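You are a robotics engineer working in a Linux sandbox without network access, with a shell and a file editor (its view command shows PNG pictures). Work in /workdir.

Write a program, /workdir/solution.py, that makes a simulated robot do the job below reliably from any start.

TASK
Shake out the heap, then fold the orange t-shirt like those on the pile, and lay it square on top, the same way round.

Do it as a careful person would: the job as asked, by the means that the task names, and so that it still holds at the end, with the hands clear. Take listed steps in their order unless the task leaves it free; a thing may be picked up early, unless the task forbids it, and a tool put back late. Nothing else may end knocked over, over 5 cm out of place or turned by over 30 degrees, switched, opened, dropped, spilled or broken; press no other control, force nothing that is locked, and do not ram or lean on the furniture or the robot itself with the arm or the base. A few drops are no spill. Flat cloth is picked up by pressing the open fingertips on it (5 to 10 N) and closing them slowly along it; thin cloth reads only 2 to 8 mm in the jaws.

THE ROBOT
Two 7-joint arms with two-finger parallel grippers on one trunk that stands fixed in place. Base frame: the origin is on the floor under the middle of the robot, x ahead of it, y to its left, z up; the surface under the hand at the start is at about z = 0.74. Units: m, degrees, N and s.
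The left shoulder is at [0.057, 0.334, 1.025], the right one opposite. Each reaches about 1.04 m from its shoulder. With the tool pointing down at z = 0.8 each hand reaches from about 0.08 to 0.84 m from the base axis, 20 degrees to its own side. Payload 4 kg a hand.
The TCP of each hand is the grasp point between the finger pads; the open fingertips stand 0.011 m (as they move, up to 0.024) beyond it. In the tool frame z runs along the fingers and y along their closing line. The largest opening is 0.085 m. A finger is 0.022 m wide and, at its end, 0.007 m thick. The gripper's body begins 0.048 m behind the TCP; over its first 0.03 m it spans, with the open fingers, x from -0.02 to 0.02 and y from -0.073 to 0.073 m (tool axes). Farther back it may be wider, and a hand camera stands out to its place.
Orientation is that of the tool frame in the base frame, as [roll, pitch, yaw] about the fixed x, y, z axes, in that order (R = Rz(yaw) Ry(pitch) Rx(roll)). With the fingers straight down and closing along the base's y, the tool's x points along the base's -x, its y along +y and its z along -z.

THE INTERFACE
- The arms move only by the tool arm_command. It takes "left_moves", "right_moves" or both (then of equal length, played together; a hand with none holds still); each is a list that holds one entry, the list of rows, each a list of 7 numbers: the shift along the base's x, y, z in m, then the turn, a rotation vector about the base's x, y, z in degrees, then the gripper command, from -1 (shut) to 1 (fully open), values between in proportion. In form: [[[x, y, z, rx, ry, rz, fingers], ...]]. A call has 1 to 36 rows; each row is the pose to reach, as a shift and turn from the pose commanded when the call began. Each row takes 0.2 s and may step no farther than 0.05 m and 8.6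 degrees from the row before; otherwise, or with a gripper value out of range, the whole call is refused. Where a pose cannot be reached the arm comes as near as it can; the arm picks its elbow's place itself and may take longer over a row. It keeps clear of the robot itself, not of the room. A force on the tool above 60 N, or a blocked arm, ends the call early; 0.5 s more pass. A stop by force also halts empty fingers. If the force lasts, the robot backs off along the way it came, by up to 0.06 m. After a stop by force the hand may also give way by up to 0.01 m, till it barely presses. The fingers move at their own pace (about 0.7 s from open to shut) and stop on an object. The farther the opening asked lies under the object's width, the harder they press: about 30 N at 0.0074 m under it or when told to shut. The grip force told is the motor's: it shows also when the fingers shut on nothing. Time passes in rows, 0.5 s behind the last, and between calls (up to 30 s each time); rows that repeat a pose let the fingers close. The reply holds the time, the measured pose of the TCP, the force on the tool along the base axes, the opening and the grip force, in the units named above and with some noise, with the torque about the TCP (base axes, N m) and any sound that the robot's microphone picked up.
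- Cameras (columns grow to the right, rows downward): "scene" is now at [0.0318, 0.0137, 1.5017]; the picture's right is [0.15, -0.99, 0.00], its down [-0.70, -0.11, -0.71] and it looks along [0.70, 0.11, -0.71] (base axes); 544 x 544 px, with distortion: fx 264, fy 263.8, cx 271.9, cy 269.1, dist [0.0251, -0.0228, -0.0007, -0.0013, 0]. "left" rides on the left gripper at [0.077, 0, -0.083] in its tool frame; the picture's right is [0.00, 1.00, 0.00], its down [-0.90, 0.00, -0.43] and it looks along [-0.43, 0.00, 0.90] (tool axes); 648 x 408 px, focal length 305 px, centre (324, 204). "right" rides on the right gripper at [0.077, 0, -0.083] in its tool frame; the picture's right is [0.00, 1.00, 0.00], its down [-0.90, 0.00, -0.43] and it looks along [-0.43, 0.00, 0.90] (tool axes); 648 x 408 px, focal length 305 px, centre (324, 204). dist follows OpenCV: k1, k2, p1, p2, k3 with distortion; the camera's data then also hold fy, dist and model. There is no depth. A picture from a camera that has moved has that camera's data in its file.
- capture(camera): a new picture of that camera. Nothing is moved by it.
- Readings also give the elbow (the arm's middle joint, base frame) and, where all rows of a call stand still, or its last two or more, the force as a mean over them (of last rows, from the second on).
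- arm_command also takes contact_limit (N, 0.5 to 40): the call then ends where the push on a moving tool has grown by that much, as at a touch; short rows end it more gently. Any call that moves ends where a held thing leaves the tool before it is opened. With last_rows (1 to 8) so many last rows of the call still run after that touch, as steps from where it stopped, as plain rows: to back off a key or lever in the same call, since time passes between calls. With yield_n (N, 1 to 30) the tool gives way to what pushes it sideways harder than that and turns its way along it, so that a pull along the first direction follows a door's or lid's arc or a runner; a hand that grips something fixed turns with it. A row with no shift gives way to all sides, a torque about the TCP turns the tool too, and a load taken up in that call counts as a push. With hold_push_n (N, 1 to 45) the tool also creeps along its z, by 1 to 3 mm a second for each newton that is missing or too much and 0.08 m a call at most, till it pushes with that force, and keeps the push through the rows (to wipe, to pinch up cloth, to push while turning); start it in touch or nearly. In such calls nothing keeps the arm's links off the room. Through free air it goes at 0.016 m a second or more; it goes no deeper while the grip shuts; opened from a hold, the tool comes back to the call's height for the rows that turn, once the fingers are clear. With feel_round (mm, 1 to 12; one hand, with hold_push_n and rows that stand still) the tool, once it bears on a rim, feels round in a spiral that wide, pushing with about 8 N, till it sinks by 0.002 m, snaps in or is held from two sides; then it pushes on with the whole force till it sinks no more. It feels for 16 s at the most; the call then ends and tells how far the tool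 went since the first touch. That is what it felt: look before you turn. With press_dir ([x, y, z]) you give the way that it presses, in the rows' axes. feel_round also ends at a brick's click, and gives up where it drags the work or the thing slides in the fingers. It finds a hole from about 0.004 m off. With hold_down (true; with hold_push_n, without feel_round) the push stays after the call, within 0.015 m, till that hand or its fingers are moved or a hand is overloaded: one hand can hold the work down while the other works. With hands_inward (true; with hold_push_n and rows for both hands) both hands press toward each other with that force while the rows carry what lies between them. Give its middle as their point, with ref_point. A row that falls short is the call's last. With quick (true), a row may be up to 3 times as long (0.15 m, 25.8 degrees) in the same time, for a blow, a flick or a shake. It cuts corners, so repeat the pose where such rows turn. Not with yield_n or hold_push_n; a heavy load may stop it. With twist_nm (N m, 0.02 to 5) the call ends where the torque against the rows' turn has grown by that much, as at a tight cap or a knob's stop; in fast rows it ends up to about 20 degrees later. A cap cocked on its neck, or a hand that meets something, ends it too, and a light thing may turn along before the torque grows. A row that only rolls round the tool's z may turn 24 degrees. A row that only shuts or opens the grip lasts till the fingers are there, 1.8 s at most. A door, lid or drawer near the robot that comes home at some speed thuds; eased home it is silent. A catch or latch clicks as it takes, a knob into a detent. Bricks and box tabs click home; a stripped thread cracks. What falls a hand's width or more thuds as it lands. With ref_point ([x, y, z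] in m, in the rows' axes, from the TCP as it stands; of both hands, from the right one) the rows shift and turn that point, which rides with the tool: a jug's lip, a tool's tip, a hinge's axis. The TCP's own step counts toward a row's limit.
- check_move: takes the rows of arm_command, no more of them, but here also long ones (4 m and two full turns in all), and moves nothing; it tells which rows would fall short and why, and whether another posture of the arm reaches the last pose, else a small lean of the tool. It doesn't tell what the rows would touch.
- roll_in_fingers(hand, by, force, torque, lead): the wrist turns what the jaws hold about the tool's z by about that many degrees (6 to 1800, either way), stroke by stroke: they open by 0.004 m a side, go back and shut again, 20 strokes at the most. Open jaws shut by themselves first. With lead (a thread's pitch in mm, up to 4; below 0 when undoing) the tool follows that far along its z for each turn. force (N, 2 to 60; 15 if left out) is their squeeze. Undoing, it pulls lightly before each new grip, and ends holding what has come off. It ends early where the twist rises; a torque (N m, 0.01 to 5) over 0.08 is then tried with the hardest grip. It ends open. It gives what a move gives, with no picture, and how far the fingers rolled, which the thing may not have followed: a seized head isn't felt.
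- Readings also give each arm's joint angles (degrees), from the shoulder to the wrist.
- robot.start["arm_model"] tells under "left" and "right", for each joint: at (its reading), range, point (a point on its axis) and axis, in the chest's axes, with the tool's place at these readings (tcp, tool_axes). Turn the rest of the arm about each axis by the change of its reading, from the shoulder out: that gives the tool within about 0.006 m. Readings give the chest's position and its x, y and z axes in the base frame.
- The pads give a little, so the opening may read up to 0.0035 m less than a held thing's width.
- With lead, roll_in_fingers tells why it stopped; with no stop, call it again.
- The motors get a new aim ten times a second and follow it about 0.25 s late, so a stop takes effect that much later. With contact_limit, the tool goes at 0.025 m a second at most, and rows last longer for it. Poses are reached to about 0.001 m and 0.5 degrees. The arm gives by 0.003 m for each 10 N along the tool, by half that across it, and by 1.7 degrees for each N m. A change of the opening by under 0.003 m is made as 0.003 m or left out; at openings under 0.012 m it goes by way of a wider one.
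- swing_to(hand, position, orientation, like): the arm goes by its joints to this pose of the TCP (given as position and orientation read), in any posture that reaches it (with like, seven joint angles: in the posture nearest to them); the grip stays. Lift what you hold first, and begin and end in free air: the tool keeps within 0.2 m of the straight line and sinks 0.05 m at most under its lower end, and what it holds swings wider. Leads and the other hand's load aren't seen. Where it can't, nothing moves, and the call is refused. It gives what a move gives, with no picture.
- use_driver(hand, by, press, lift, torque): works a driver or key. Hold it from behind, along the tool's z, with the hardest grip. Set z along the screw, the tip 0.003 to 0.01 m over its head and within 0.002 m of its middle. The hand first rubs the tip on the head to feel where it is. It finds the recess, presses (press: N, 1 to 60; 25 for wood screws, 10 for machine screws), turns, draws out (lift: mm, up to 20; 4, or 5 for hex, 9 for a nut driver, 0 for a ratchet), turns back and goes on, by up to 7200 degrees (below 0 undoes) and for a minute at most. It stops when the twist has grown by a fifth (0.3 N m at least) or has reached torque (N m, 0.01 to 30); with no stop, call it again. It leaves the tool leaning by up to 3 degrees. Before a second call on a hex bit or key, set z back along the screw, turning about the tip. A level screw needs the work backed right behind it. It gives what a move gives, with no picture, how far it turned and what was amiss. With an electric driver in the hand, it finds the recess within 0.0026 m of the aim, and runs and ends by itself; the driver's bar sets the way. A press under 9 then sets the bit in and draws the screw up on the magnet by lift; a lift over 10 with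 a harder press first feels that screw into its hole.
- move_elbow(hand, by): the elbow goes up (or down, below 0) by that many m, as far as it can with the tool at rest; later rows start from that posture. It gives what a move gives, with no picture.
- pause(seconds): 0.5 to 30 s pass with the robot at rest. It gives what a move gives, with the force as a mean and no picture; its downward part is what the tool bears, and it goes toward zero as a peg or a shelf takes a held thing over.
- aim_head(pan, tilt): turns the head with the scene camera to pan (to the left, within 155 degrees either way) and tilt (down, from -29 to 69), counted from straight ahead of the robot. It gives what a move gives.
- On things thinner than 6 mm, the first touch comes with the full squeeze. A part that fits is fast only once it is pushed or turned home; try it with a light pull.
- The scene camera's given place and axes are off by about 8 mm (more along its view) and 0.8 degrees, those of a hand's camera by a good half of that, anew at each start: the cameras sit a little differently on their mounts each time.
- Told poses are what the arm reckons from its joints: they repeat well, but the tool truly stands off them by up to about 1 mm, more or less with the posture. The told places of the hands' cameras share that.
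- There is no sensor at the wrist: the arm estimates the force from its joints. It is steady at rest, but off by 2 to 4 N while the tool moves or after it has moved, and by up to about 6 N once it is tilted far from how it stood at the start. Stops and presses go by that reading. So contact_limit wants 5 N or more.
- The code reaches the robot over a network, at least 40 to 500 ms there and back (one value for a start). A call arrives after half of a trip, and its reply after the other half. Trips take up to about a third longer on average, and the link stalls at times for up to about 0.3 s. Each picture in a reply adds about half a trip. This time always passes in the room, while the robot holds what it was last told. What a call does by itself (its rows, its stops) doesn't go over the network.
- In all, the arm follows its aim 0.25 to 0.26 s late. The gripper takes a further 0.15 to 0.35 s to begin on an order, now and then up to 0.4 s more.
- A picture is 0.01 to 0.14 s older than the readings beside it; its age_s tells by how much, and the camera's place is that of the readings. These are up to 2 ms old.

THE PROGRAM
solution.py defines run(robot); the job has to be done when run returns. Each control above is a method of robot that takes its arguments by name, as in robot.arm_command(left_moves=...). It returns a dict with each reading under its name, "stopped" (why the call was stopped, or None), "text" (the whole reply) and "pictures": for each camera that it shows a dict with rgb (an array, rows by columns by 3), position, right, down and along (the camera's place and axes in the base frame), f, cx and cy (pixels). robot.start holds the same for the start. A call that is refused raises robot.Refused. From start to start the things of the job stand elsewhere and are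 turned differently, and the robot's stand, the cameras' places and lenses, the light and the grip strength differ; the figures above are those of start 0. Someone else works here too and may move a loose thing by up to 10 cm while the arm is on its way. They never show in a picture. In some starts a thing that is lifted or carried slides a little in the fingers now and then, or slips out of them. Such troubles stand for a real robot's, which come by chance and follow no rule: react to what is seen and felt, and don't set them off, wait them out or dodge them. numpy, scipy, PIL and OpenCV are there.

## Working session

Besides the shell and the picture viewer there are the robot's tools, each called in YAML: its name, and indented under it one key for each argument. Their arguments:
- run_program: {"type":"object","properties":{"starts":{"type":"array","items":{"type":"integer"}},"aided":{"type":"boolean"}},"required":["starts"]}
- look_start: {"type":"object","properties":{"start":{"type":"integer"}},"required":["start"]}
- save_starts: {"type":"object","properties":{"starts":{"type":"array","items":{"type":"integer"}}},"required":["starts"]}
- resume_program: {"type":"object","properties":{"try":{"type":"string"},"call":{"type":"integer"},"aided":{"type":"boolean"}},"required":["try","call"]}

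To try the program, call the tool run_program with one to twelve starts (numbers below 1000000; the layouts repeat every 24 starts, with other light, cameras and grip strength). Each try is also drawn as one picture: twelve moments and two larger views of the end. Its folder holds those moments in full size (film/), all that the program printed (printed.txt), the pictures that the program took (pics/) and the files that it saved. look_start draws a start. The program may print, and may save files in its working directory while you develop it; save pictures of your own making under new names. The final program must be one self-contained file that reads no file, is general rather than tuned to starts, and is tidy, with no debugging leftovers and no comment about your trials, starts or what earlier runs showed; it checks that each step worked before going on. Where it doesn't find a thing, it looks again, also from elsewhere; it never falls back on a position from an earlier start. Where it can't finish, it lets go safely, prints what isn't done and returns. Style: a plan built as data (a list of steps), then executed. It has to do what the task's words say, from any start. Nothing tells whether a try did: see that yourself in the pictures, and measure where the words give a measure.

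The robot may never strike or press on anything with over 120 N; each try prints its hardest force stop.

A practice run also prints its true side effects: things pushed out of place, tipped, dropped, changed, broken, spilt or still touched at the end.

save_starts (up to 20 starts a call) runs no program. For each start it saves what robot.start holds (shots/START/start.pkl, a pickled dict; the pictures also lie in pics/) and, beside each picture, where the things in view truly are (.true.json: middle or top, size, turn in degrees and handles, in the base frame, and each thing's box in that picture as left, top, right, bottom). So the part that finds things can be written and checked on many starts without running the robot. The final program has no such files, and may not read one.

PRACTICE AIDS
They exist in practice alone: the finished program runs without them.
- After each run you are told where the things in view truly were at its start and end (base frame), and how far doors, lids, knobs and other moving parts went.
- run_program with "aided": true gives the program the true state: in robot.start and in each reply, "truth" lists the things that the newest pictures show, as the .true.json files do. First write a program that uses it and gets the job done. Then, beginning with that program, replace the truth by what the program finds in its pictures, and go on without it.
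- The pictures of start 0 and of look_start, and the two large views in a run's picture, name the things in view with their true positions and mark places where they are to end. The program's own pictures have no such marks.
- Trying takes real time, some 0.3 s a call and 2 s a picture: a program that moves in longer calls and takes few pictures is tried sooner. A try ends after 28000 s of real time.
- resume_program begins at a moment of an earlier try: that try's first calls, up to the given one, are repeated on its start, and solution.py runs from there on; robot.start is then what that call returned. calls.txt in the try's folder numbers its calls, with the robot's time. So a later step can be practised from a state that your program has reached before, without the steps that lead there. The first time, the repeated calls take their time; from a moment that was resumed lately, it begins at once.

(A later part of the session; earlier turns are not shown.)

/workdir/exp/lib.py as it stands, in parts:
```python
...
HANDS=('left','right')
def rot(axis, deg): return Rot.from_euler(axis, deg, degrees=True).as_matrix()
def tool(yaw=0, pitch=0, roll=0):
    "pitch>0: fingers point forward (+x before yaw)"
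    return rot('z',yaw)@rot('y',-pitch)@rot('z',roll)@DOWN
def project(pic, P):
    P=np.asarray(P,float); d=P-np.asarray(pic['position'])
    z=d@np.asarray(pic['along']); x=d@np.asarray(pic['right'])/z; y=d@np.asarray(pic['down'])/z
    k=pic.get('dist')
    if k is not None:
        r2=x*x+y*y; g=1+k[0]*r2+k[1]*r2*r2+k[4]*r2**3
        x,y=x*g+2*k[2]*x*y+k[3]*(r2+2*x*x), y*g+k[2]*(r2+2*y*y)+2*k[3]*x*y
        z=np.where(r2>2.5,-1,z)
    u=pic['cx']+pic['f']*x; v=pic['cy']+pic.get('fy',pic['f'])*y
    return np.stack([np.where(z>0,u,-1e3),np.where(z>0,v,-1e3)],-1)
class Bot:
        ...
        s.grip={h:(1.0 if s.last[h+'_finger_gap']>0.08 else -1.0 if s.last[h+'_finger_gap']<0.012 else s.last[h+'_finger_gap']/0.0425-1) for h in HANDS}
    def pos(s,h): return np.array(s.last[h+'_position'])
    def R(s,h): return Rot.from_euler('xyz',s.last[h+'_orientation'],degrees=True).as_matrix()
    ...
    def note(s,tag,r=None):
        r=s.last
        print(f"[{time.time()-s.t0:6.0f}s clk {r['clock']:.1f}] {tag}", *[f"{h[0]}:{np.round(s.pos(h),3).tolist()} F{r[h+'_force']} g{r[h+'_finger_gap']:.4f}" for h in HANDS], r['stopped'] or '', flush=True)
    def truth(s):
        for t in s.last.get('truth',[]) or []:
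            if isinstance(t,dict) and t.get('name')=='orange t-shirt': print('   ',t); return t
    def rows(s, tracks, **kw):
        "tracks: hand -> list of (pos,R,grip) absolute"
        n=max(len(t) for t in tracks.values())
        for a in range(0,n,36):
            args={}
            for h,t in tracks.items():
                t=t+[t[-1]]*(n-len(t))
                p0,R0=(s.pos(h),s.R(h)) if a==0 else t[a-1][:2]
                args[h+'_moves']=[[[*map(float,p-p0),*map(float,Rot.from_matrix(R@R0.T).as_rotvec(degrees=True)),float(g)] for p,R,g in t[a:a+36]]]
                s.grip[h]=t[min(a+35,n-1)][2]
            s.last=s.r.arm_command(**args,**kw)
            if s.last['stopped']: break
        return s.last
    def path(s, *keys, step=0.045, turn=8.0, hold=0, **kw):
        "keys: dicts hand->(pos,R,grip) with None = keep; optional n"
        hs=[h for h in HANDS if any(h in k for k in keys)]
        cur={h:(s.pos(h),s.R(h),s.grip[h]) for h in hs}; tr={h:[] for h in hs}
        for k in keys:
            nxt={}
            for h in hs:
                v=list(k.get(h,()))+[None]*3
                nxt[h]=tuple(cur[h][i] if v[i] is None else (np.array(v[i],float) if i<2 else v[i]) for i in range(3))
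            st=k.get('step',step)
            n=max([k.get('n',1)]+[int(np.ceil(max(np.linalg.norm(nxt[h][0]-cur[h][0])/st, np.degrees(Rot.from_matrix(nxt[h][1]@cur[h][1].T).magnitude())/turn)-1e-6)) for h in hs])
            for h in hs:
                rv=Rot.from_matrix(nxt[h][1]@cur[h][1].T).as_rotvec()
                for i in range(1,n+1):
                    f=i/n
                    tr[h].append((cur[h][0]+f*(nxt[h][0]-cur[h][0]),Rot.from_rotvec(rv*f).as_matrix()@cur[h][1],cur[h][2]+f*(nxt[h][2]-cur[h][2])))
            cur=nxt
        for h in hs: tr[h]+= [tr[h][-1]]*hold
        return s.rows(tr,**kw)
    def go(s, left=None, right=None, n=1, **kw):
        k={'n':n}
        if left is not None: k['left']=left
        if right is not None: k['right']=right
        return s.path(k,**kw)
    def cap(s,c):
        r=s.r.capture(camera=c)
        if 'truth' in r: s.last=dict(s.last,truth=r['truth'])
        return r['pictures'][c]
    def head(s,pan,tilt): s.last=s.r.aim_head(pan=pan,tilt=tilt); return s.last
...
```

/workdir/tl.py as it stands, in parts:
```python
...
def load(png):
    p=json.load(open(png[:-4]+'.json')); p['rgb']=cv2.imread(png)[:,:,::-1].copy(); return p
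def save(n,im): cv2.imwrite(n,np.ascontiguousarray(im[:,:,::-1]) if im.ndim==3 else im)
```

View /workdir/view/a.png

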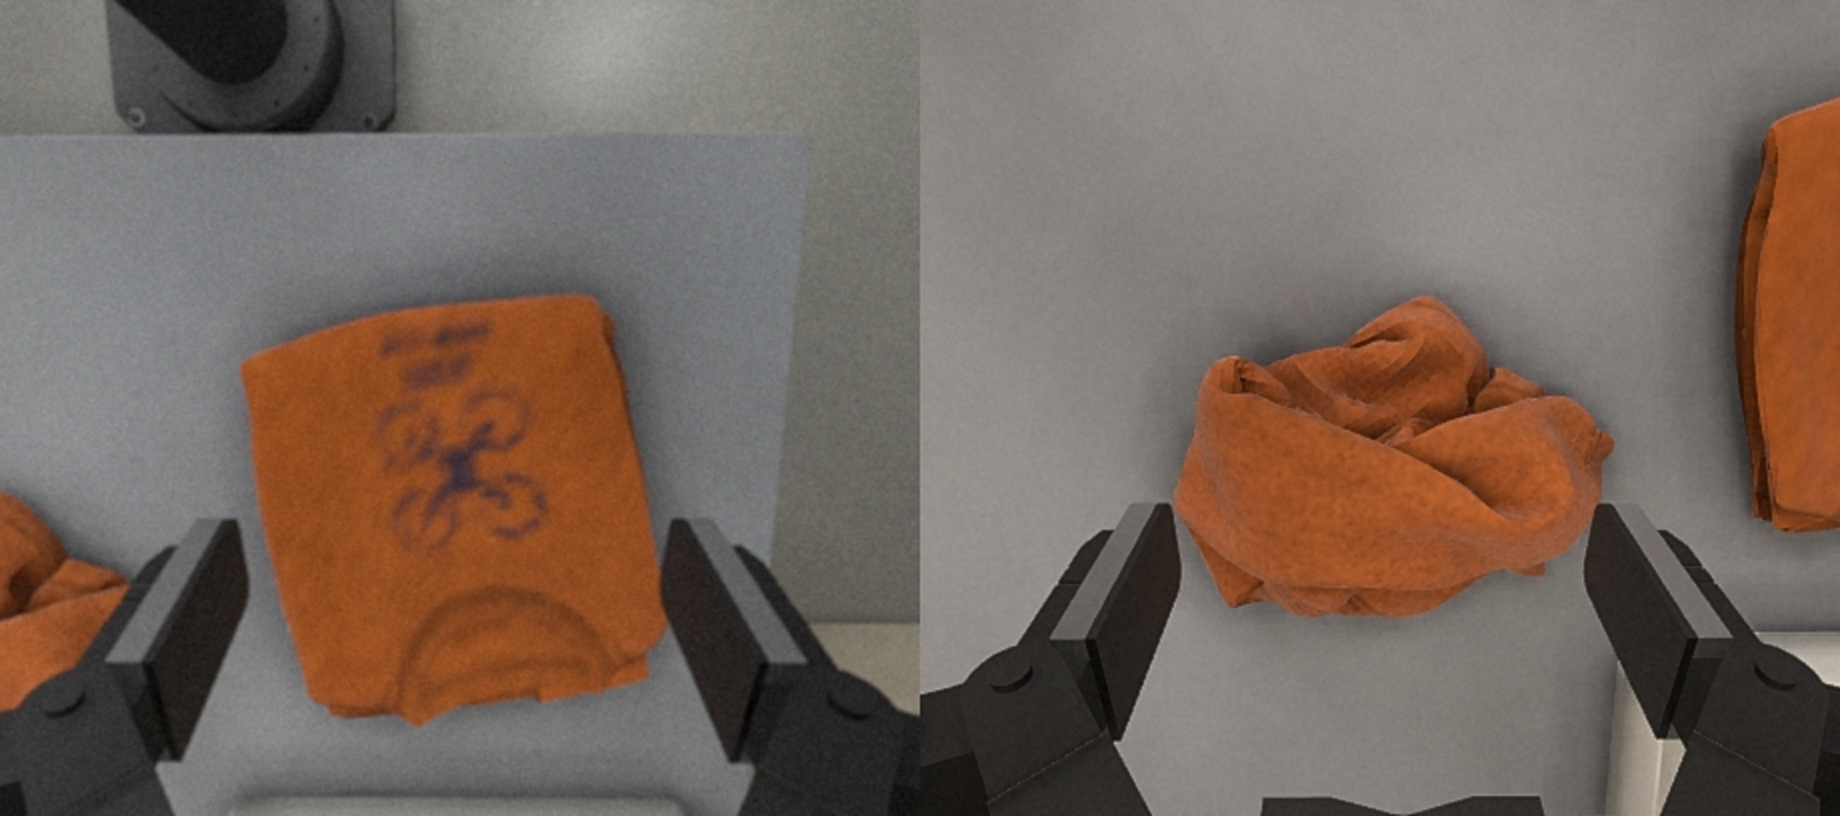

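```bash
cd /workdir; python3 - <<'EOF'
import re
s=open('exp/lib.py').read()
s=s.replace("""    def pos(s,h)""","""        s.cmd={h:(s.pos(h),s.R(h)) for h in HANDS}
    def sync(s,*hs):
        for h in hs or HANDS: s.cmd[h]=(s.pos(h),s.R(h))
    def pos(s,h)""")
s=s.replace("p0,R0=(s.pos(h),s.R(h)) if a==0 else t[a-1][:2]","p0,R0=s.cmd[h]; s.cmd[h]=t[min(a+35,n-1)][:2]")
s=s.replace("if s.last['stopped']: break","""for h in tracks:
                if s.last['stopped'] or kw.get('hold_push_n') or (s.cmd[h][0][2]>0.83 and np.linalg.norm(s.pos(h)-s.cmd[h][0])>0.004 and np.linalg.norm(s.last[h+'_force'])<5): s.sync(h)
            if s.last['stopped']: break""")
s=s.replace("cur={h:(s.pos(h),s.R(h),s.grip[h]) for h in hs}","cur={h:(*s.cmd[h],s.grip[h]) for h in hs}")
open('exp/lib.py','w').write(s)
EOF
cat > exp/e2.py <<'EOF'
def tipout(gap): return 0.011+0.0135*(1-(gap/0.085)**2)
def closing(b,hs,g0,n=4):
    ks=[]
    for i in range(1,n+1):
        g=g0*(1-i/n)
        ks.append({h:(b.cmd[h][0]+[0,0,tipout(g)-tipout(g0)+0.0003*i],None,g/0.0425-1) for h in hs})
    return ks
def shake(b,hs,d,n=2):
    tr={h:[] for h in hs}
    for h in hs:
        p,R=b.cmd[h]
        for i in range(n): tr[h]+=[(p+d,R,-1),(p+d,R,-1),(p,R,-1),(p,R,-1)]
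    b.rows(tr,quick=True)
def run(robot):
    b=Bot(robot); b.note('start'); print('wall',time.time())
    t=b.truth(); c=np.array(t['centre']); nk=np.array(t['neck'])
    which=int(np.argmin([abs(c[0]-x) for x in (0.6,0.547,0.573,0.444)]))
    b.head(0,40)
    u=(nk-c)[:2]; u/=np.linalg.norm(u); u=np.r_[u,0]; yaw=np.degrees(np.arctan2(u[1],u[0]))
    if which==0:
        p=nk-0.015*u
        b.go(left=([p[0],p[1],0.86],tool(0,0,yaw-90),0.2),right=([0.4,-0.4,1.0],tool(),1))
        b.go(left=([p[0],p[1],0.757],None,None)); b.note('down')
        b.path(*closing(b,['left'],0.051),hold=1); b.note('closed')
        b.path({'left':([p[0],p[1],0.95],None,None)},{'left':([0.55,0.0,1.45],tool(-45,80),None)}); b.note('lift'); b.cap('scene'); b.cap('left'); b.truth()
        shake(b,['left'],np.array([0,0,-0.14])); b.note('shaken'); b.cap('scene'); b.truth()
    if which==1:
        b.go(right=([c[0],c[1],0.88],tool(0,0,0),0.2),left=([0.4,0.35,1.0],tool(),1))
        b.go(right=([c[0]+0.02,c[1],0.812],None,None)); b.note('down')
        b.go(right=(None,None,-1)); b.note('closed')
        b.path({'right':([c[0],c[1],0.95],None,None)},{'right':([0.55,-0.1,1.4],tool(45,80),None)}); b.note('lift'); b.cap('scene'); b.cap('right'); b.truth()
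        shake(b,['right'],np.array([0,0,-0.14])); b.note('shaken'); b.cap('scene'); b.truth()
    if which>=2:
        if which==2: p=nk-0.015*u; q=c-0.085*u; ro=yaw-90
        else:
            v=np.array([u[1],-u[0],0]); p=c-0.075*v+0.02*u; q=c+0.075*v-0.05*u; ro=0
        b.go(left=([p[0],p[1],0.86],tool(-90,15,90+ro),0.2),right=([q[0],q[1],0.86],tool(90,15,-90+ro),0.2))
        b.go(left=([p[0],p[1],0.763],None,None),right=([q[0],q[1],0.763],None,None)); b.note('down')
        b.path(*closing(b,HANDS,0.051),hold=1); b.note('closed')
        y=c[1]
        b.path({'left':([p[0],p[1],0.9],None,None),'right':([q[0],q[1],0.9],None,None)},{'left':([0.5,y+0.13,1.25],tool(-45,50),None),'right':([0.5,y-0.13,1.25],tool(45,50),None)}); b.note('lift'); b.cap('scene'); b.truth()
        shake(b,HANDS,np.array([0,0,-0.14])); b.note('shaken'); b.cap('scene'); b.truth()
    print('wall',time.time())
EOF
cat exp/lib.py exp/e2.py > solution.py
```

```text
(no output)
```

run_program:
  starts: [0,1,2,3]
  aided: true

```text
start 0: the program ran to its end; ended at 22 s after 9 calls; force stops 0; side effects: club shirt is still touched; picture: runs/005_start0/film.png
truly, at the start (base frame, m): orange t-shirt middle [0.6, 0.022, 0.772], its own corners (two of the hem, then the upper outer ends) [[0.638, -0.027, 0.742], [0.6, 0.039, 0.741], [0.622, 0.132, 0.747], [0.67, 0.05, 0.753]], the middle of its top edge [0.625, 0.141, 0.744], 19% lying open; folded orange t-shirt middle [0.508, 0.322, 0.771], turned -79.0 degrees; folded orange t-shirt middle [0.519, 0.335, 0.75], turned -81.0 degrees
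truly, at the end (base frame, m): orange t-shirt middle [0.573, -0.016, 1.217], its own corners (two of the hem, then the upper outer ends) [[0.603, -0.067, 1.03], [0.582, -0.018, 1.012], [0.497, -0.005, 1.207], [0.643, 0.002, 1.217]], the middle of its top edge [0.571, -0.003, 1.427], 11% lying open; blue case middle [0.445, -0.615, 0.755], turned -90.0 degrees; spare battery middle [0.6, -0.671, 0.769], turned -78.0 degrees; green towel middle [0.726, -0.498, 0.758], its own corners [[0.632, -0.483, 0.741], [0.651, -0.561, 0.741], [0.822, -0.48, 0.741], [0.708, -0.357, 0.744]], 31% lying open
[     0s clk 0.0] start l:[0.468, 0.277, 1.053] F[0.0, 0.0, 0.0] g0.0851 r:[0.522, -0.15, 1.013] F[0.0, 0.0, 0.0] g0.0851 
wall 1798269158.191282
    {'name': 'orange t-shirt', 'centre': [0.6, 0.022, 0.772], 'corners': [[0.503, 0.059, 0.742], [0.541, -0.066, 0.773], [0.681, -0.061, 0.754], [0.612, 0.155, 0.746]], 'top_z': 0.826, 'own_corners': [[0.638, -0.027, 0.742], [0.6, 0.039, 0.741], [0.622, 0.132, 0.747], [0.67, 0.05, 0.753]], 'lies_open': 0.19, 'neck': [0.625, 0.141, 0.744]}
[    14s clk 5.6] down l:[0.623, 0.123, 0.766] F[-1.3, -2.3, 12.4] g0.0536 r:[0.4, -0.4, 1.0] F[1.0, 0.4, 0.5] g0.0851 
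[    73s clk 12.1] closed l:[0.624, 0.127, 0.772] F[-1.8, 2.4, 11.2] g0.0052 r:[0.4, -0.4, 1.0] F[1.0, 0.5, 0.5] g0.0851 
[    98s clk 16.2] lift l:[0.55, 0.0, 1.452] F[-1.7, 1.4, 3.8] g0.0029 r:[0.4, -0.4, 1.0] F[0.4, -0.5, -0.1] g0.0851 
    {'name': 'orange t-shirt', 'centre': [0.573, -0.015, 1.22], 'corners': [[0.482, 0.008, 1.186], [0.523, -0.096, 1.067], [0.641, -0.085, 1.019], [0.639, 0.04, 1.262]], 'top_z': 1.468, 'own_corners': [[0.607, -0.072, 1.032], [0.574, -0.01, 1.014], [0.495, -0.005, 1.209], [0.648, -0.008, 1.22]], 'lies_open': 0.12, 'neck': [0.573, -0.002, 1.429]}
[   123s clk 22.0] shaken l:[0.55, -0.0, 1.45] F[-4.1, 2.0, 3.2] g0.0029 r:[0.4, -0.4, 1.0] F[-0.3, -0.5, -0.7] g0.0851 
    {'name': 'orange t-shirt', 'centre': [0.573, -0.016, 1.217], 'corners': [[0.481, 0.007, 1.185], [0.532, -0.102, 1.066], [0.631, -0.089, 1.017], [0.624, 0.048, 1.258]], 'top_z': 1.467, 'own_corners': [[0.603, -0.067, 1.03], [0.582, -0.017, 1.012], [0.497, -0.005, 1.207], [0.642, 0.002, 1.217]], 'lies_open': 0.11, 'neck': [0.571, -0.003, 1.427]}
wall 1798269283.7692542

start 1: the program ran to its end; ended at 18 s after 9 calls; force stops 0; side effects: club shirt is still touched; picture: runs/005_start1/film.png
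truly, at the start (base frame, m): orange t-shirt middle [0.547, -0.139, 0.772], its own corners (two of the hem, then the upper outer ends) [[0.596, -0.178, 0.742], [0.544, -0.122, 0.741], [0.545, -0.027, 0.747], [0.609, -0.096, 0.753]], the middle of its top edge [0.545, -0.018, 0.744], 19% lying open; folded orange t-shirt middle [0.436, 0.19, 0.771], turned -84.0 degrees; folded orange t-shirt middle [0.448, 0.199, 0.75], turned -86.0 degrees
truly, at the end (base frame, m): orange t-shirt middle [0.583, -0.073, 1.272], its own corners (two of the hem, then the upper outer ends) [[0.618, -0.092, 1.088], [0.593, -0.057, 1.083], [0.569, -0.038, 1.198], [0.648, -0.053, 1.226]], the middle of its top edge [0.554, -0.04, 1.289], 9% lying open; folded orange t-shirt middle [0.436, 0.19, 0.771], turned -84.0 degrees; folded orange t-shirt middle [0.448, 0.199, 0.75], turned -86.0 degrees
[     0s clk 0.0] start l:[0.453, 0.081, 1.107] F[0.0, 0.0, 0.0] g0.0853 r:[0.466, -0.359, 1.1] F[0.0, 0.0, 0.0] g0.0853 
wall 1798269160.3452406
    {'name': 'orange t-shirt', 'centre': [0.547, -0.139, 0.772], 'corners': [[0.445, -0.125, 0.742], [0.51, -0.238, 0.773], [0.646, -0.202, 0.754], [0.53, -0.007, 0.746]], 'top_z': 0.826, 'own_corners': [[0.596, -0.178, 0.742], [0.544, -0.122, 0.741], [0.545, -0.027, 0.747], [0.609, -0.096, 0.753]], 'lies_open': 0.19, 'neck': [0.545, -0.018, 0.744]}
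[     9s clk 5.5] down l:[0.4, 0.35, 1.0] F[0.6, 0.8, 0.6] g0.0853 r:[0.568, -0.14, 0.812] F[-1.9, 0.3, -1.9] g0.0517 
[    36s clk 8.2] closed l:[0.4, 0.35, 1.0] F[0.2, 1.1, 0.8] g0.0853 r:[0.567, -0.139, 0.812] F[-0.9, 1.4, -1.7] g0.0043 
[    65s clk 12.3] lift l:[0.4, 0.35, 1.0] F[-0.6, 2.1, -0.1] g0.0853 r:[0.55, -0.1, 1.401] F[-0.1, 1.2, -1.3] g0.0043 
    {'name': 'orange t-shirt', 'centre': [0.586, -0.072, 1.273], 'corners': [[0.503, -0.05, 1.278], [0.584, -0.132, 1.113], [0.666, -0.074, 1.236], [0.573, 0.02, 1.326]], 'top_z': 1.42, 'own_corners': [[0.623, -0.091, 1.092], [0.6, -0.053, 1.086], [0.575, -0.03, 1.203], [0.654, -0.057, 1.228]], 'lies_open': 0.1, 'neck': [0.555, -0.037, 1.291]}
[    91s clk 16.9] shaken l:[0.4, 0.35, 1.0] F[-0.4, 2.0, 0.2] g0.0853 r:[0.55, -0.1, 1.4] F[-1.0, 1.4, -1.0] g0.0043 
    {'name': 'orange t-shirt', 'centre': [0.582, -0.073, 1.272], 'corners': [[0.5, -0.05, 1.258], [0.584, -0.136, 1.114], [0.661, -0.068, 1.233], [0.56, 0.018, 1.325]], 'top_z': 1.42, 'own_corners': [[0.618, -0.093, 1.088], [0.592, -0.058, 1.083], [0.567, -0.038, 1.197], [0.647, -0.053, 1.226]], 'lies_open': 0.09, 'neck': [0.553, -0.04, 1.289]}
wall 1798269254.2521172

start 2: the program ran to its end; ended at 22 s after 8 calls; force stops 0; side effects: club shirt is still touched; picture: runs/005_start2/film.png
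truly, at the start (base frame, m): orange t-shirt middle [0.573, -0.111, 0.772], its own corners (two of the hem, then the upper outer ends) [[0.595, -0.169, 0.742], [0.579, -0.094, 0.741], [0.628, -0.013, 0.747], [0.649, -0.105, 0.753]], the middle of its top edge [0.633, -0.005, 0.744], 19% lying open; folded orange t-shirt middle [0.465, 0.232, 0.771], turned -101.0 degrees; folded orange t-shirt middle [0.474, 0.228, 0.75], turned -104.0 degrees; green towel middle [0.676, -0.598, 0.758], its own corners [[0.581, -0.583, 0.741], [0.6, -0.661, 0.741], [0.771, -0.581, 0.741], [0.657, -0.457, 0.744]], 31% lying open
truly, at the end (base frame, m): orange t-shirt middle [0.521, -0.152, 1.165], its own corners (two of the hem, then the upper outer ends) [[0.545, -0.253, 1.015], [0.538, -0.199, 1.022], [0.511, -0.002, 1.233], [0.563, -0.148, 1.033]], the middle of its top edge [0.511, -0.001, 1.233], 15% lying open
[     0s clk 0.0] start l:[0.447, 0.106, 1.066] F[0.0, 0.0, 0.0] g0.0852 r:[0.479, -0.336, 1.008] F[0.0, 0.0, 0.0] g0.0852 
wall 1798269159.1998172
    {'name': 'orange t-shirt', 'centre': [0.573, -0.111, 0.772], 'corners': [[0.491, -0.177, 0.773], [0.626, -0.215, 0.754], [0.625, 0.012, 0.746], [0.492, -0.046, 0.742]], 'top_z': 0.826, 'own_corners': [[0.595, -0.169, 0.742], [0.579, -0.094, 0.741], [0.628, -0.013, 0.747], [0.649, -0.105, 0.753]], 'lies_open': 0.19, 'neck': [0.633, -0.005, 0.744]}
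[    20s clk 6.4] down l:[0.627, -0.018, 0.767] F[-1.5, -0.7, 4.7] g0.0520 r:[0.533, -0.184, 0.77] F[-2.4, 1.9, 13.0] g0.0516 
[   104s clk 13.0] closed l:[0.625, -0.018, 0.771] F[-2.8, -2.9, 0.2] g0.0044 r:[0.534, -0.182, 0.774] F[-0.2, 2.8, 6.9] g0.0076 
[   131s clk 16.6] lift l:[0.496, 0.012, 1.251] F[-1.3, -15.6, -1.6] g0.0036 r:[0.498, -0.234, 1.252] F[-1.3, 15.6, 0.4] g0.0068 
    {'name': 'orange t-shirt', 'centre': [0.522, -0.153, 1.166], 'corners': [[0.47, 0.017, 1.204], [0.48, -0.253, 1.197], [0.581, -0.278, 1.167], [0.545, -0.009, 1.186]], 'top_z': 1.258, 'own_corners': [[0.549, -0.255, 1.017], [0.535, -0.197, 1.023], [0.51, -0.002, 1.232], [0.567, -0.149, 1.036]], 'lies_open': 0.16, 'neck': [0.511, -0.001, 1.232]}
[   158s clk 20.9] shaken l:[0.496, 0.012, 1.252] F[-1.1, -14.1, -1.4] g0.0036 r:[0.498, -0.234, 1.251] F[-1.8, 14.1, 0.7] g0.0068 
    {'name': 'orange t-shirt', 'centre': [0.521, -0.152, 1.165], 'corners': [[0.471, 0.018, 1.204], [0.481, -0.254, 1.198], [0.567, -0.288, 1.16], [0.54, -0.009, 1.184]], 'top_z': 1.258, 'own_corners': [[0.544, -0.254, 1.015], [0.537, -0.199, 1.022], [0.511, -0.002, 1.233], [0.563, -0.148, 1.033]], 'lies_open': 0.15, 'neck': [0.511, -0.001, 1.233]}
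wall 1798269319.8212585

start 3: the program ran to its end; ended at 14 s after 8 calls; force stops 0; side effects: club shirt is still touched; picture: runs/005_start3/film.png
truly, at the start (base frame, m): orange t-shirt middle [0.444, -0.013, 0.772], its own corners (two of the hem, then the upper outer ends) [[0.465, -0.071, 0.742], [0.45, 0.003, 0.741], [0.5, 0.084, 0.747], [0.519, -0.008, 0.753]], the middle of its top edge [0.505, 0.092, 0.744], 19% lying open; folded orange t-shirt middle [0.428, 0.317, 0.771], turned -84.0 degrees; folded orange t-shirt middle [0.44, 0.325, 0.75], turned -87.0 degrees; white basket middle [0.72, 0.32, 0.77], turned -90.0 degrees; light switch rocker middle [0.886, 0.35, 1.193], turned to 7.0 degrees (shut -7.0, open 7.0)
truly, at the end (base frame, m): orange t-shirt middle [0.514, 0.145, 1.025], its own corners (two of the hem, then the upper outer ends) [[0.487, 0.18, 1.077], [0.586, 0.112, 1.184], [0.591, 0.122, 0.872], [0.47, 0.297, 0.87]], the middle of its top edge [0.525, 0.142, 0.845], 12% lying open
truly, parts that move: light switch rocker turns from -7 (shut) to 7 (open) degrees: 7 at the start, 7 to 7 on the way, 7 at the end
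[     0s clk 0.0] start l:[0.457, 0.295, 1.08] F[0.0, 0.0, 0.0] g0.0852 r:[0.527, -0.132, 1.017] F[0.0, 0.0, 0.0] g0.0852 
wall 1798269159.8256369
    {'name': 'orange t-shirt', 'centre': [0.444, -0.013, 0.772], 'corners': [[0.361, -0.078, 0.773], [0.495, -0.118, 0.754], [0.498, 0.109, 0.746], [0.364, 0.053, 0.742]], 'top_z': 0.826, 'own_corners': [[0.465, -0.071, 0.742], [0.45, 0.003, 0.741], [0.5, 0.084, 0.747], [0.519, -0.008, 0.753]], 'lies_open': 0.19, 'neck': [0.505, 0.092, 0.744]}
[    17s clk 5.3] down l:[0.39, 0.042, 0.764] F[0.4, 1.6, 5.2] g0.0528 r:[0.485, -0.094, 0.766] F[0.6, -1.8, 8.4] g0.0519 
[    51s clk 8.3] closed l:[0.389, 0.042, 0.77] F[0.6, -0.8, 0.0] g0.0048 r:[0.484, -0.092, 0.772] F[-1.4, -0.8, 5.4] g0.0108 
[    88s clk 12.1] lift l:[0.498, 0.112, 1.25] F[0.1, -7.5, -1.4] g0.0048 r:[0.497, -0.137, 1.251] F[-1.4, 5.6, -0.9] g0.0081 
    {'name': 'orange t-shirt', 'centre': [0.528, -0.038, 1.184], 'corners': [[0.494, 0.114, 1.235], [0.473, -0.121, 1.211], [0.599, -0.112, 1.07], [0.559, 0.11, 1.193]], 'top_z': 1.269, 'own_corners': [[0.521, -0.067, 1.154], [0.557, 0.106, 1.175], [0.575, 0.033, 0.992], [0.545, -0.103, 1.178]], 'lies_open': 0.15, 'neck': [0.561, -0.094, 1.098]}
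[   108s clk 14.2] shaken l:[0.5, 0.118, 1.249] F[-0.3, 1.9, -2.1] g0.0045 r:[0.499, -0.142, 1.25] F[-1.2, -1.7, -0.2] g0.0009 stopped in row 4 (right hand): the held thing left the tool; the commanded pose is now the measured one
    {'name': 'orange t-shirt', 'centre': [0.516, 0.148, 1.025], 'corners': [[0.452, 0.3, 0.885], [0.491, 0.089, 1.081], [0.598, 0.084, 1.182], [0.465, 0.302, 0.884]], 'top_z': 1.264, 'own_corners': [[0.482, 0.171, 1.077], [0.587, 0.113, 1.184], [0.61, 0.159, 0.884], [0.46, 0.295, 0.871]], 'lies_open': 0.13, 'neck': [0.528, 0.143, 0.845]}
wall 1798269270.017666
```

```bash
cd /workdir; ls runs/005_start*/pics/*.png; cat runs/005_start0/calls.txt; python3 -c "
from tl import *
import glob
ims=[]
for i in range(4):
    f=sorted(glob.glob(f'runs/005_start{i}/pics/*_scene.png'))[1:]
    ims.append(np.vstack([cv2.resize(load(x)['rgb'][60:360,170:400],None,fx=2,fy=2,interpolation=cv2.INTER_CUBIC) for x in f]))
save('view/a.png',np.hstack(ims))
"
```

```text
runs/005_start0/pics/000_left.png
runs/005_start0/pics/000_right.png
runs/005_start0/pics/000_scene.png
runs/005_start0/pics/008_scene.png
runs/005_start0/pics/009_left.png
runs/005_start0/pics/012_scene.png
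runs/005_start1/pics/000_left.png
runs/005_start1/pics/000_right.png
runs/005_start1/pics/000_scene.png
runs/005_start1/pics/008_scene.png
runs/005_start1/pics/009_right.png
runs/005_start1/pics/011_scene.png
runs/005_start2/pics/000_left.png
runs/005_start2/pics/000_right.png
runs/005_start2/pics/000_scene.png
runs/005_start2/pics/008_scene.png
runs/005_start2/pics/010_scene.png
runs/005_start3/pics/000_left.png
runs/005_start3/pics/000_right.png
runs/005_start3/pics/000_scene.png
runs/005_start3/pics/008_scene.png
runs/005_start3/pics/010_scene.png
1 1.2 s aim_head
2 4.2 s arm_command
3 5.6 s arm_command
4 12.1 s arm_command
5 16.2 s arm_command
6 16.4 s capture
7 16.7 s capture
8 22.0 s arm_command
9 22.3 s capture
```

View /workdir/view/a.png

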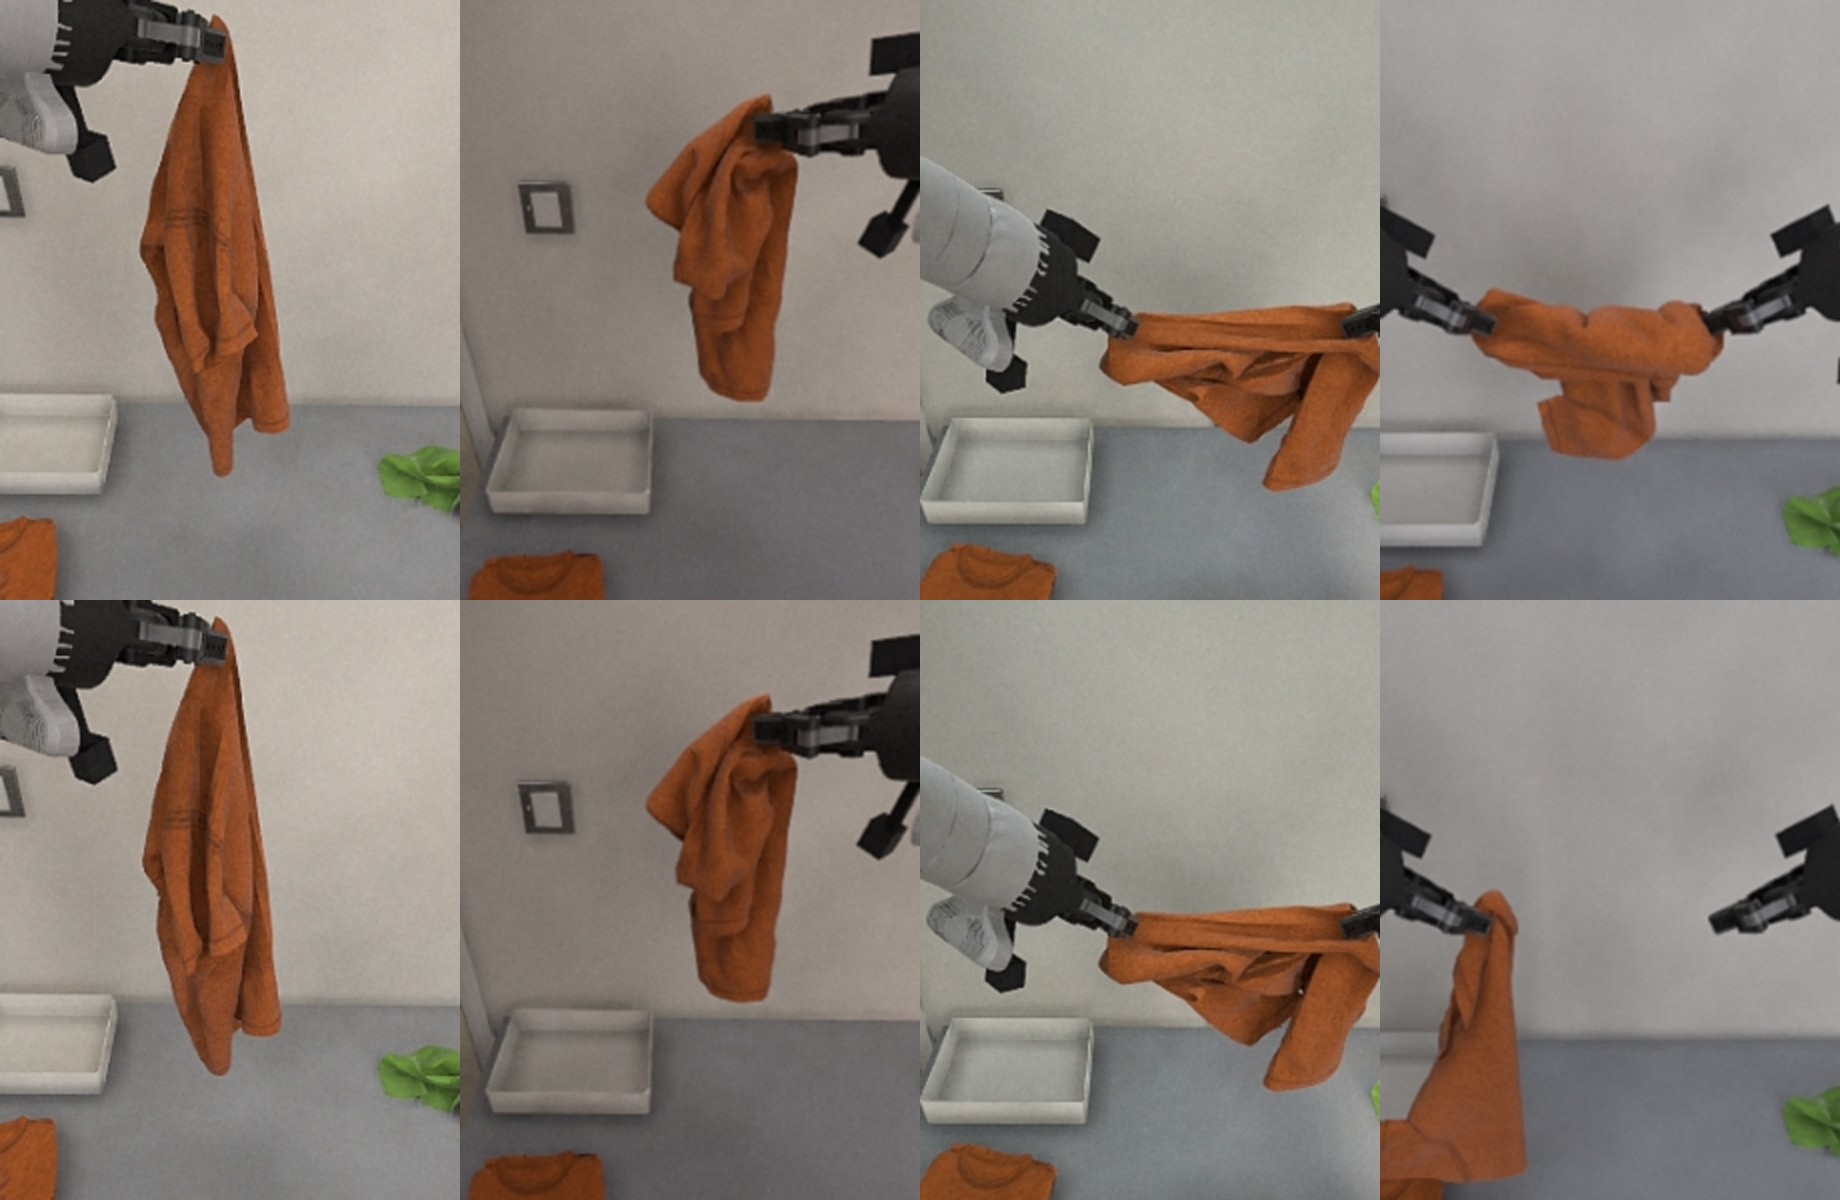

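```bash
cd /workdir; cat > kin.py <<'EOF'
import numpy as np, pickle
from scipy.spatial.transform import Rotation as Rot
from scipy.optimize import least_squares
S=pickle.load(open('/workdir/shots/0/start.pkl','rb')); M=S['arm_model']; CH=np.array(S['chest position'])
def fk(h,q):
    m=M[h]; R=np.eye(3); t=np.zeros(3); pts=[]
    for i in range(7):
        p=np.array(m['point'][i]); pts.append(R@p+t+CH)
        Ri=Rot.from_rotvec(np.radians(q[i]-m['at'][i])*np.array(m['axis'][i])).as_matrix()
        t=t+R@(p-Ri@p); R=R@Ri
    return R@np.array(m['tcp'])+t+CH, R@np.array(m['tool_axes']).T, np.array(pts)
def ik(h,p,R,q0,w=1e-4):
    lo,hi=np.array(M[h]['range']).T
    def f(q):
        P,Q,_=fk(h,q); return np.r_[P-p,0.3*Rot.from_matrix(Q@R.T).as_rotvec(),w*np.radians(q-q0)]
    r=least_squares(f,np.clip(q0,lo+1,hi-1),bounds=(lo,hi)); return r.x, np.linalg.norm(r.fun[:6])
def tool(yaw=0,lean=0,toward=0):
    a=np.radians(toward)
    return Rot.from_rotvec(np.radians(lean)*np.array([np.sin(a),-np.cos(a),0])).as_matrix()@Rot.from_euler('z',yaw,degrees=True).as_matrix()@np.diag([1,-1,-1.])
EOF
python3 -c "
from kin import *
np.set_printoptions(precision=2,suppress=True,linewidth=150)
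for i in range(24):
    s=pickle.load(open(f'shots/{i}/start.pkl','rb')); print(i,s['left_joint angles'],s['right_joint angles'],s['left_elbow'],s['right_elbow'])
for h,sg in (('left',1),('right',-1)):
  for p,R in [((.4,.45*sg,1.0),tool()),((.5,.1*sg,.77),tool()),((.5,-.2*sg,.77),tool()),((.75,-.1*sg,.77),tool()),((.75,-.2*sg,.77),tool(0,20,-30*sg)),((.5,0,1.35),tool(-45*sg,60,-45*sg)),((.5,0,1.2),tool(0,25,0))]:
    q,e=ik(h,np.array(p),R,np.array([0,30,0,80,0,70,0.]));print(h,p,q,round(e,3),fk(h,q)[2][3])
"
```

```text
0 [-35.0, 26.2, -64.8, 87.1, 24.0, 81.8, 149.2] [-2.2, 32.5, -40.6, 76.3, 20.7, 78.6, 142.2] [0.202, 0.4409, 1.4051] [0.282, -0.3461, 1.3822]
1 [20.1, 22.3, -19.6, 68.7, 7.3, 90.2, 141.7] [41.6, 19.4, 65.8, 83.4, -17.7, 88.4, -156.7] [0.21, 0.281, 1.415] [0.175, -0.2398, 1.4199]
2 [12.6, 21.1, -25.9, 78.9, 9.1, 82.0, 141.7] [-45.2, 35.1, -73.5, 91.7, 34.2, 79.2, 147.8] [0.2069, 0.3029, 1.4179] [0.22, -0.5051, 1.373]
3 [-12.6, 13.4, -22.6, 86.0, 5.2, 81.6, 169.7] [2.9, 32.8, -35.8, 73.1, 18.8, 79.8, 142.5] [0.1521, 0.356, 1.4349] [0.2851, -0.3249, 1.3799]
4 [8.8, 22.7, -31.8, 81.7, 12.0, 78.9, 139.1] [-28.9, 21.6, -71.8, 83.6, 20.3, 89.3, 138.1] [0.219, 0.312, 1.4139] [0.1861, -0.411, 1.4181]
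5 [-34.9, 33.9, -57.3, 82.2, 28.5, 79.4, 156.8] [-22.6, 33.5, -61.7, 85.5, 29.8, 78.8, 139.3] [0.2439, 0.4689, 1.377] [0.2668, -0.425, 1.3789]
6 [-35.5, 25.7, -66.0, 83.6, 23.4, 85.6, 149.9] [-10.9, 17.0, -46.7, 82.4, 12.3, 85.9, 144.5] [0.199, 0.4401, 1.407] [0.175, -0.3601, 1.4292]
7 [-1.8, 33.0, -41.6, 74.3, 21.4, 80.5, 140.8] [-48.3, 29.4, -83.5, 84.0, 29.3, 92.1, 146.9] [0.2851, 0.3442, 1.38] [0.1859, -0.488, 1.394]
8 [-39.2, 30.1, -72.0, 90.4, 28.9, 80.7, 144.7] [1.8, 32.9, -37.2, 73.3, 19.4, 80.0, 142.2] [0.2129, 0.4679, 1.3918] [0.286, -0.3291, 1.3802]
9 [-35.0, 26.8, -63.8, 89.7, 24.4, 78.7, 148.8] [-13.9, 31.2, -50.1, 82.8, 24.1, 77.1, 142.7] [0.2061, 0.4431, 1.403] [0.2658, -0.3889, 1.3869]
10 [-5.4, 12.9, -33.7, 88.2, 7.2, 81.1, 151.2] [-25.1, 30.6, -64.7, 78.9, 27.5, 87.1, 142.5] [0.1488, 0.345, 1.4361] [0.2461, -0.427, 1.39]
11 [-19.3, 30.3, -57.0, 79.8, 25.2, 83.1, 143.1] [2.1, 22.0, -38.9, 82.2, 13.8, 80.6, 138.9] [0.253, 0.4059, 1.391] [0.2139, -0.331, 1.417]
12 [-7.1, 14.4, -38.4, 84.4, 8.9, 84.3, 148.7] [-6.2, 30.9, -42.1, 79.0, 20.6, 77.9, 143.9] [0.1589, 0.3491, 1.433] [0.27, -0.36, 1.3881]
13 [17.5, 21.7, -22.1, 70.8, 8.0, 89.0, 141.7] [121.7, -38.7, 79.1, 93.6, 38.0, 93.9, 137.6] [0.2079, 0.29, 1.4169] [0.205, -0.5438, 1.357]
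14 [0.1, 13.9, -30.3, 81.8, 7.0, 86.2, 149.8] [-27.9, 31.4, -67.5, 80.8, 28.8, 86.4, 141.7] [0.158, 0.3361, 1.4342] [0.245, -0.438, 1.387]
15 [-0.7, 28.6, -31.2, 81.2, 15.0, 74.2, 148.7] [-9.5, 15.7, -42.4, 86.3, 10.5, 82.0, 146.6] [0.258, 0.339, 1.396] [0.1668, -0.3551, 1.4311]
16 [7.1, 20.5, -30.5, 83.2, 10.5, 79.2, 141.9] [-49.0, 37.6, -89.8, 92.2, 37.6, 88.0, 137.5] [0.2037, 0.3189, 1.42] [0.217, -0.5278, 1.3618]
17 [11.0, 23.3, -29.9, 81.6, 11.7, 78.1, 138.8] [-27.3, 29.9, -64.8, 81.0, 26.9, 85.8, 143.7] [0.2219, 0.3049, 1.4121] [0.2381, -0.4321, 1.3931]
18 [-3.5, 14.4, -35.1, 81.5, 8.2, 86.6, 148.8] [-30.5, 29.1, -67.7, 80.0, 26.8, 88.2, 144.7] [0.16, 0.3431, 1.4332] [0.227, -0.4391, 1.395]
19 [20.2, 23.6, -20.1, 74.9, 8.0, 82.9, 140.2] [-39.6, 33.4, -79.9, 85.4, 32.9, 88.4, 140.5] [0.218, 0.278, 1.4109] [0.228, -0.482, 1.379]
20 [-3.8, 18.2, -20.9, 81.0, 6.4, 82.0, 162.9] [-34.7, 20.4, -73.8, 89.7, 19.8, 84.6, 140.1] [0.1879, 0.345, 1.4249] [0.171, -0.4189, 1.421]
21 [4.9, 13.4, -24.2, 81.4, 5.5, 86.3, 151.1] [-20.0, 30.6, -56.2, 83.2, 25.3, 79.7, 143.1] [0.155, 0.3282, 1.4352] [0.254, -0.4091, 1.3899]
22 [5.9, 16.9, -27.5, 82.7, 7.8, 82.3, 146.6] [-39.8, 26.4, -87.5, 87.7, 26.4, 90.9, 133.1] [0.1798, 0.324, 1.4281] [0.192, -0.4549, 1.4041]
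23 [-5.1, 29.2, -37.2, 81.7, 17.8, 75.1, 146.9] [-43.0, 29.5, -78.1, 84.9, 28.9, 88.7, 145.9] [0.2609, 0.355, 1.3941] [0.2011, -0.475, 1.394]
left (0.4, 0.45, 1.0) [-14.25   9.97   6.39 104.39  -1.22  65.7   21.05] 0.0 [0.13 0.35 1.44]
left (0.5, 0.1, 0.77) [ 29.08  44.85   2.56  95.84  -2.86  39.36 -25.04] 0.0 [0.32 0.19 1.32]
left (0.5, -0.2, 0.77) [ 51.06  68.24   2.86  40.48  -2.82  71.32 -49.09] 0.0 [0.31 0.03 1.18]
left (0.75, -0.1, 0.77) [  34.15   86.09  137.67    2.   -137.46   87.83  -32.79] 0.055 [0.42 0.11 1.05]
left (0.75, -0.2, 0.77) [  40.77   87.61  137.3     2.   -133.87   71.23  -39.76] 0.022 [0.39 0.07 1.04]
left (0.5, 0, 1.35) [ 15.26  -2.68 -12.75  81.66 -21.82  44.06  24.22] 0.0 [0.04 0.34 1.44]
left (0.5, 0, 1.2) [ 44.33  20.09  -4.02  58.87  19.75  84.01 -47.  ] 0.0 [0.17 0.23 1.42]
right (0.4, -0.45, 1.0) [-14.24   9.99   6.38 104.38  -1.21  65.7   21.03] 0.0 [ 0.13 -0.35  1.44]
right (0.5, -0.1, 0.77) [ 29.08  44.88   2.56  95.81  -2.86  39.38 -25.05] 0.0 [ 0.32 -0.19  1.32]
right (0.5, 0.2, 0.77) [ 51.05  68.27   2.87  40.4   -2.81  71.37 -49.09] 0.0 [ 0.31 -0.03  1.18]
right (0.75, 0.1, 0.77) [  34.15   86.08  136.74    2.   -136.51   87.8   -32.76] 0.055 [ 0.42 -0.11  1.05]
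right (0.75, 0.2, 0.77) [  40.76   87.61  136.37    2.   -132.93   71.2   -39.74] 0.022 [ 0.39 -0.07  1.04]
right (0.5, 0, 1.35) [ 15.18  -2.65 -12.86  81.62 -21.77  44.06  24.18] 0.0 [ 0.04 -0.34  1.44]
right (0.5, 0, 1.2) [ 44.35  20.12  -4.    58.81  19.76  84.04 -46.99] 0.0 [ 0.17 -0.23  1.42]
```

```bash
cd /workdir; python3 - <<'EOF'
import pickle
L=[pickle.load(open(f'shots/{i}/start.pkl','rb'))['left_position'] for i in range(24)]
s=open('exp/lib.py').read()
a=s.index('def tool('); b=s.index('def project')
s=s[:a]+'''def tool(yaw=0,lean=0,toward=0):
    a=np.radians(toward)
    return Rot.from_rotvec(np.radians(lean)*np.array([np.sin(a),-np.cos(a),0])).as_matrix()@rot('z',yaw)@np.diag([1,-1,-1.])
SH={'left':np.array([0.06,0.333,1.025]),'right':np.array([0.06,-0.333,1.025])}
SG={'left':1,'right':-1}
OTHER={'left':'right','right':'left'}
Z=0.74
def auto(h,p,yaw,inplane=False,least=0):
    p=np.asarray(p,float); d=p-SH[h]; toward=np.degrees(np.arctan2(d[1],d[0]))
    if inplane: toward=yaw if np.cos(np.radians(toward-yaw))>0 else yaw+180
    for lean in range(least,41 if inplane else 91,2):
        R=tool(yaw,lean,toward)
        if np.linalg.norm(d-0.31*R[:,2])<0.69: break
    return R
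def at(h,p,yaw,grip=None,**k): return (np.array(p,float),auto(h,p,yaw,**k),grip)
def tipout(gap): return 0.011+0.0135*(1-(gap/0.085)**2)
def G(gap): return gap/0.0425-1
STARTS=%s
def which(robot): return int(np.argmin(np.linalg.norm(np.array(STARTS)-robot.start['left_position'],axis=1)))
'''%L+s[b:]
s+='''    def home(s):
        for h in HANDS:
            s.last=s.r.swing_to(hand=h,position=[0.4,0.45*SG[h],1.0],orientation=[180,0,0],like=[-14,10,6,104,-1,66,21])
            s.sync(h)
    def pinch(s,targets,style=0,opening=0.045,press=0.003):
        "targets: hand->(xy,yaw)"
        up={};dn={}
        for h,(xy,yaw) in targets.items():
            R=auto(h,[xy[0],xy[1],0.77],yaw,inplane=True); z=R[:,2]
            p=np.array([xy[0],xy[1],Z+0.003-press+0.011*np.hypot(z[0],z[1])])-z*tipout(opening)
            up[h]=(p+[0,0,0.06],R,G(opening)); dn[h]=(p,R,G(opening))
        s.path(up,dict({h:(dn[h][0]+[0,0,0.015],None,None) for h in dn}),dict(dn,n=2)); s.note('down')
        if style==0: s.path({h:(dn[h][0]+[0,0,0.002],None,-1) for h in dn})
        elif style==1: s.path({h:(None,None,-1) for h in dn},hold_push_n=7)
        elif style==2: s.path(dict({h:(dn[h][0]+[0,0,0.003],None,-1) for h in dn},n=3))
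        elif style==3: s.path(dict({h:(None,None,-1) for h in dn},n=6),hold_push_n=7)
        s.note('closed')
'''
open('exp/lib.py','w').write(s)
EOF
cat > exp/e3.py <<'EOF'
def run(robot):
    b=Bot(robot); i=which(robot); var=i%3; style=i//3%4; print('start',i,'var',var,'style',style)
    T=robot.start['truth']; pile=np.array([t for t in T if t['name'].startswith('folded')][0]['centre'])
    t=b.truth(); c=np.array(t['centre']); nk=np.array(t['neck'])
    cx,cy=pile[0]+0.05,pile[1]-0.42
    b.head(-10,50); b.home(); b.note('home')
    def look():
        b.cap('scene'); t=b.truth(); return np.array(t['own_corners'])
    def park(h,z=1.0): return at(h,[0.4,cy+0.45*SG[h],z],90*SG[h]*0.5,G(0.045))
    u=(nk-c)[:2]; u/=np.linalg.norm(u); yaw=np.degrees(np.arctan2(u[1],u[0]))
    b.pinch({'left':(nk[:2]-0.012*u,yaw)},style)
    def trail(h,length):
        s=SG[h]; y0=cy-s*0.12; o=OTHER[h]
        b.path({h:at(h,[*b.cmd[h][0][:2],0.95],60*s),o:park(o)},{h:at(h,[cx,y0,Z+length+0.06],30*s)},hold=2); b.note('hang'); look()
        b.path({h:at(h,[cx,y0+0.04*s,Z+length-0.03],30*s)},{h:at(h,[cx,y0+0.3*s,Z+length-0.27],60*s)}); b.note('trail'); return look()
    def tip(C,k,h):
        u=C[k][:2]-b.pos(OTHER[h])[:2]; u/=np.linalg.norm(u)
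        return (C[k][:2]-0.018*u, np.degrees(np.arctan2(u[1],u[0])))
    C=trail('left',0.45)
    k=int(np.argmin(C[:2,1]))
    b.pinch({'right':tip(C,k,'right')},style)
    b.path({'left':(None,None,G(0.045))}); b.note('released')
    C=trail('right',0.57)
    far=int(np.argmax(np.linalg.norm(C-b.pos('right'),axis=1))); print('held',k,'far',far)
    b.pinch({'left':tip(C,far,'left')},style)
    def both(d,x,z,ly=60): return {h:at(h,[x,cy+SG[h]*d/2,z],ly*SG[h]) for h in HANDS}
    def stretch(d0,x,z):
        r=b.path(both(d0+0.2,x,z),contact_limit=5,step=0.01); b.note('stretch'); b.sync()
        return np.linalg.norm(b.pos('left')-b.pos('right'))
    b.path(both(0.42,cx,1.0),both(0.47,cx+0.1,1.15)); b.note('up')
    d=stretch(0.47,cx+0.1,1.15); print('span',d); look()
    d-=0.01
    b.path(both(d,cx+0.12,1.08),both(d,cx-0.15,0.80),both(d,cx-0.19,0.78)); b.note('laid'); C=look()
    hem_hand='right' if k<2 else 'left'
    rest=[j for j in range(4) if j not in (k,far)]
    if var==0: h='left'; j=rest[0]
    elif var==1: h='right'; j=rest[1]
    else: h='left'; j=rest[1]
    b.path({h:(None,None,G(0.045))}); b.path({h:(b.cmd[h][0]+[0,0,0.1],None,None)})
    b.pinch({h:(C[j][:2]-[0.018,0],0)},style)
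    d0=[0.22,0.38,0.28][var]
    b.path(both(d0,cx,0.95),both(d0,cx+0.17,1.27)); b.note('up'); look()
    d=stretch(d0,cx+0.17,1.27); print('span',d); look()
    d-=0.008
    b.path(both(d,cx+0.2,1.18),both(d,cx-0.18,0.80),both(d,cx-0.22,0.775)); b.note('laid'); look()
    b.path({h:(None,None,G(0.045)) for h in HANDS}); b.path({h:(b.cmd[h][0]+[0,0,0.1],None,None) for h in HANDS},{'left':park('left'),'right':at('right',[cx+0.05,cy-0.05,1.15],0,1,least=24)}); b.note('end')
    look(); b.cap('right')
EOF
cat exp/lib.py exp/e3.py > solution.py; python3 -c "import solution"
```

```text
(no output)
```

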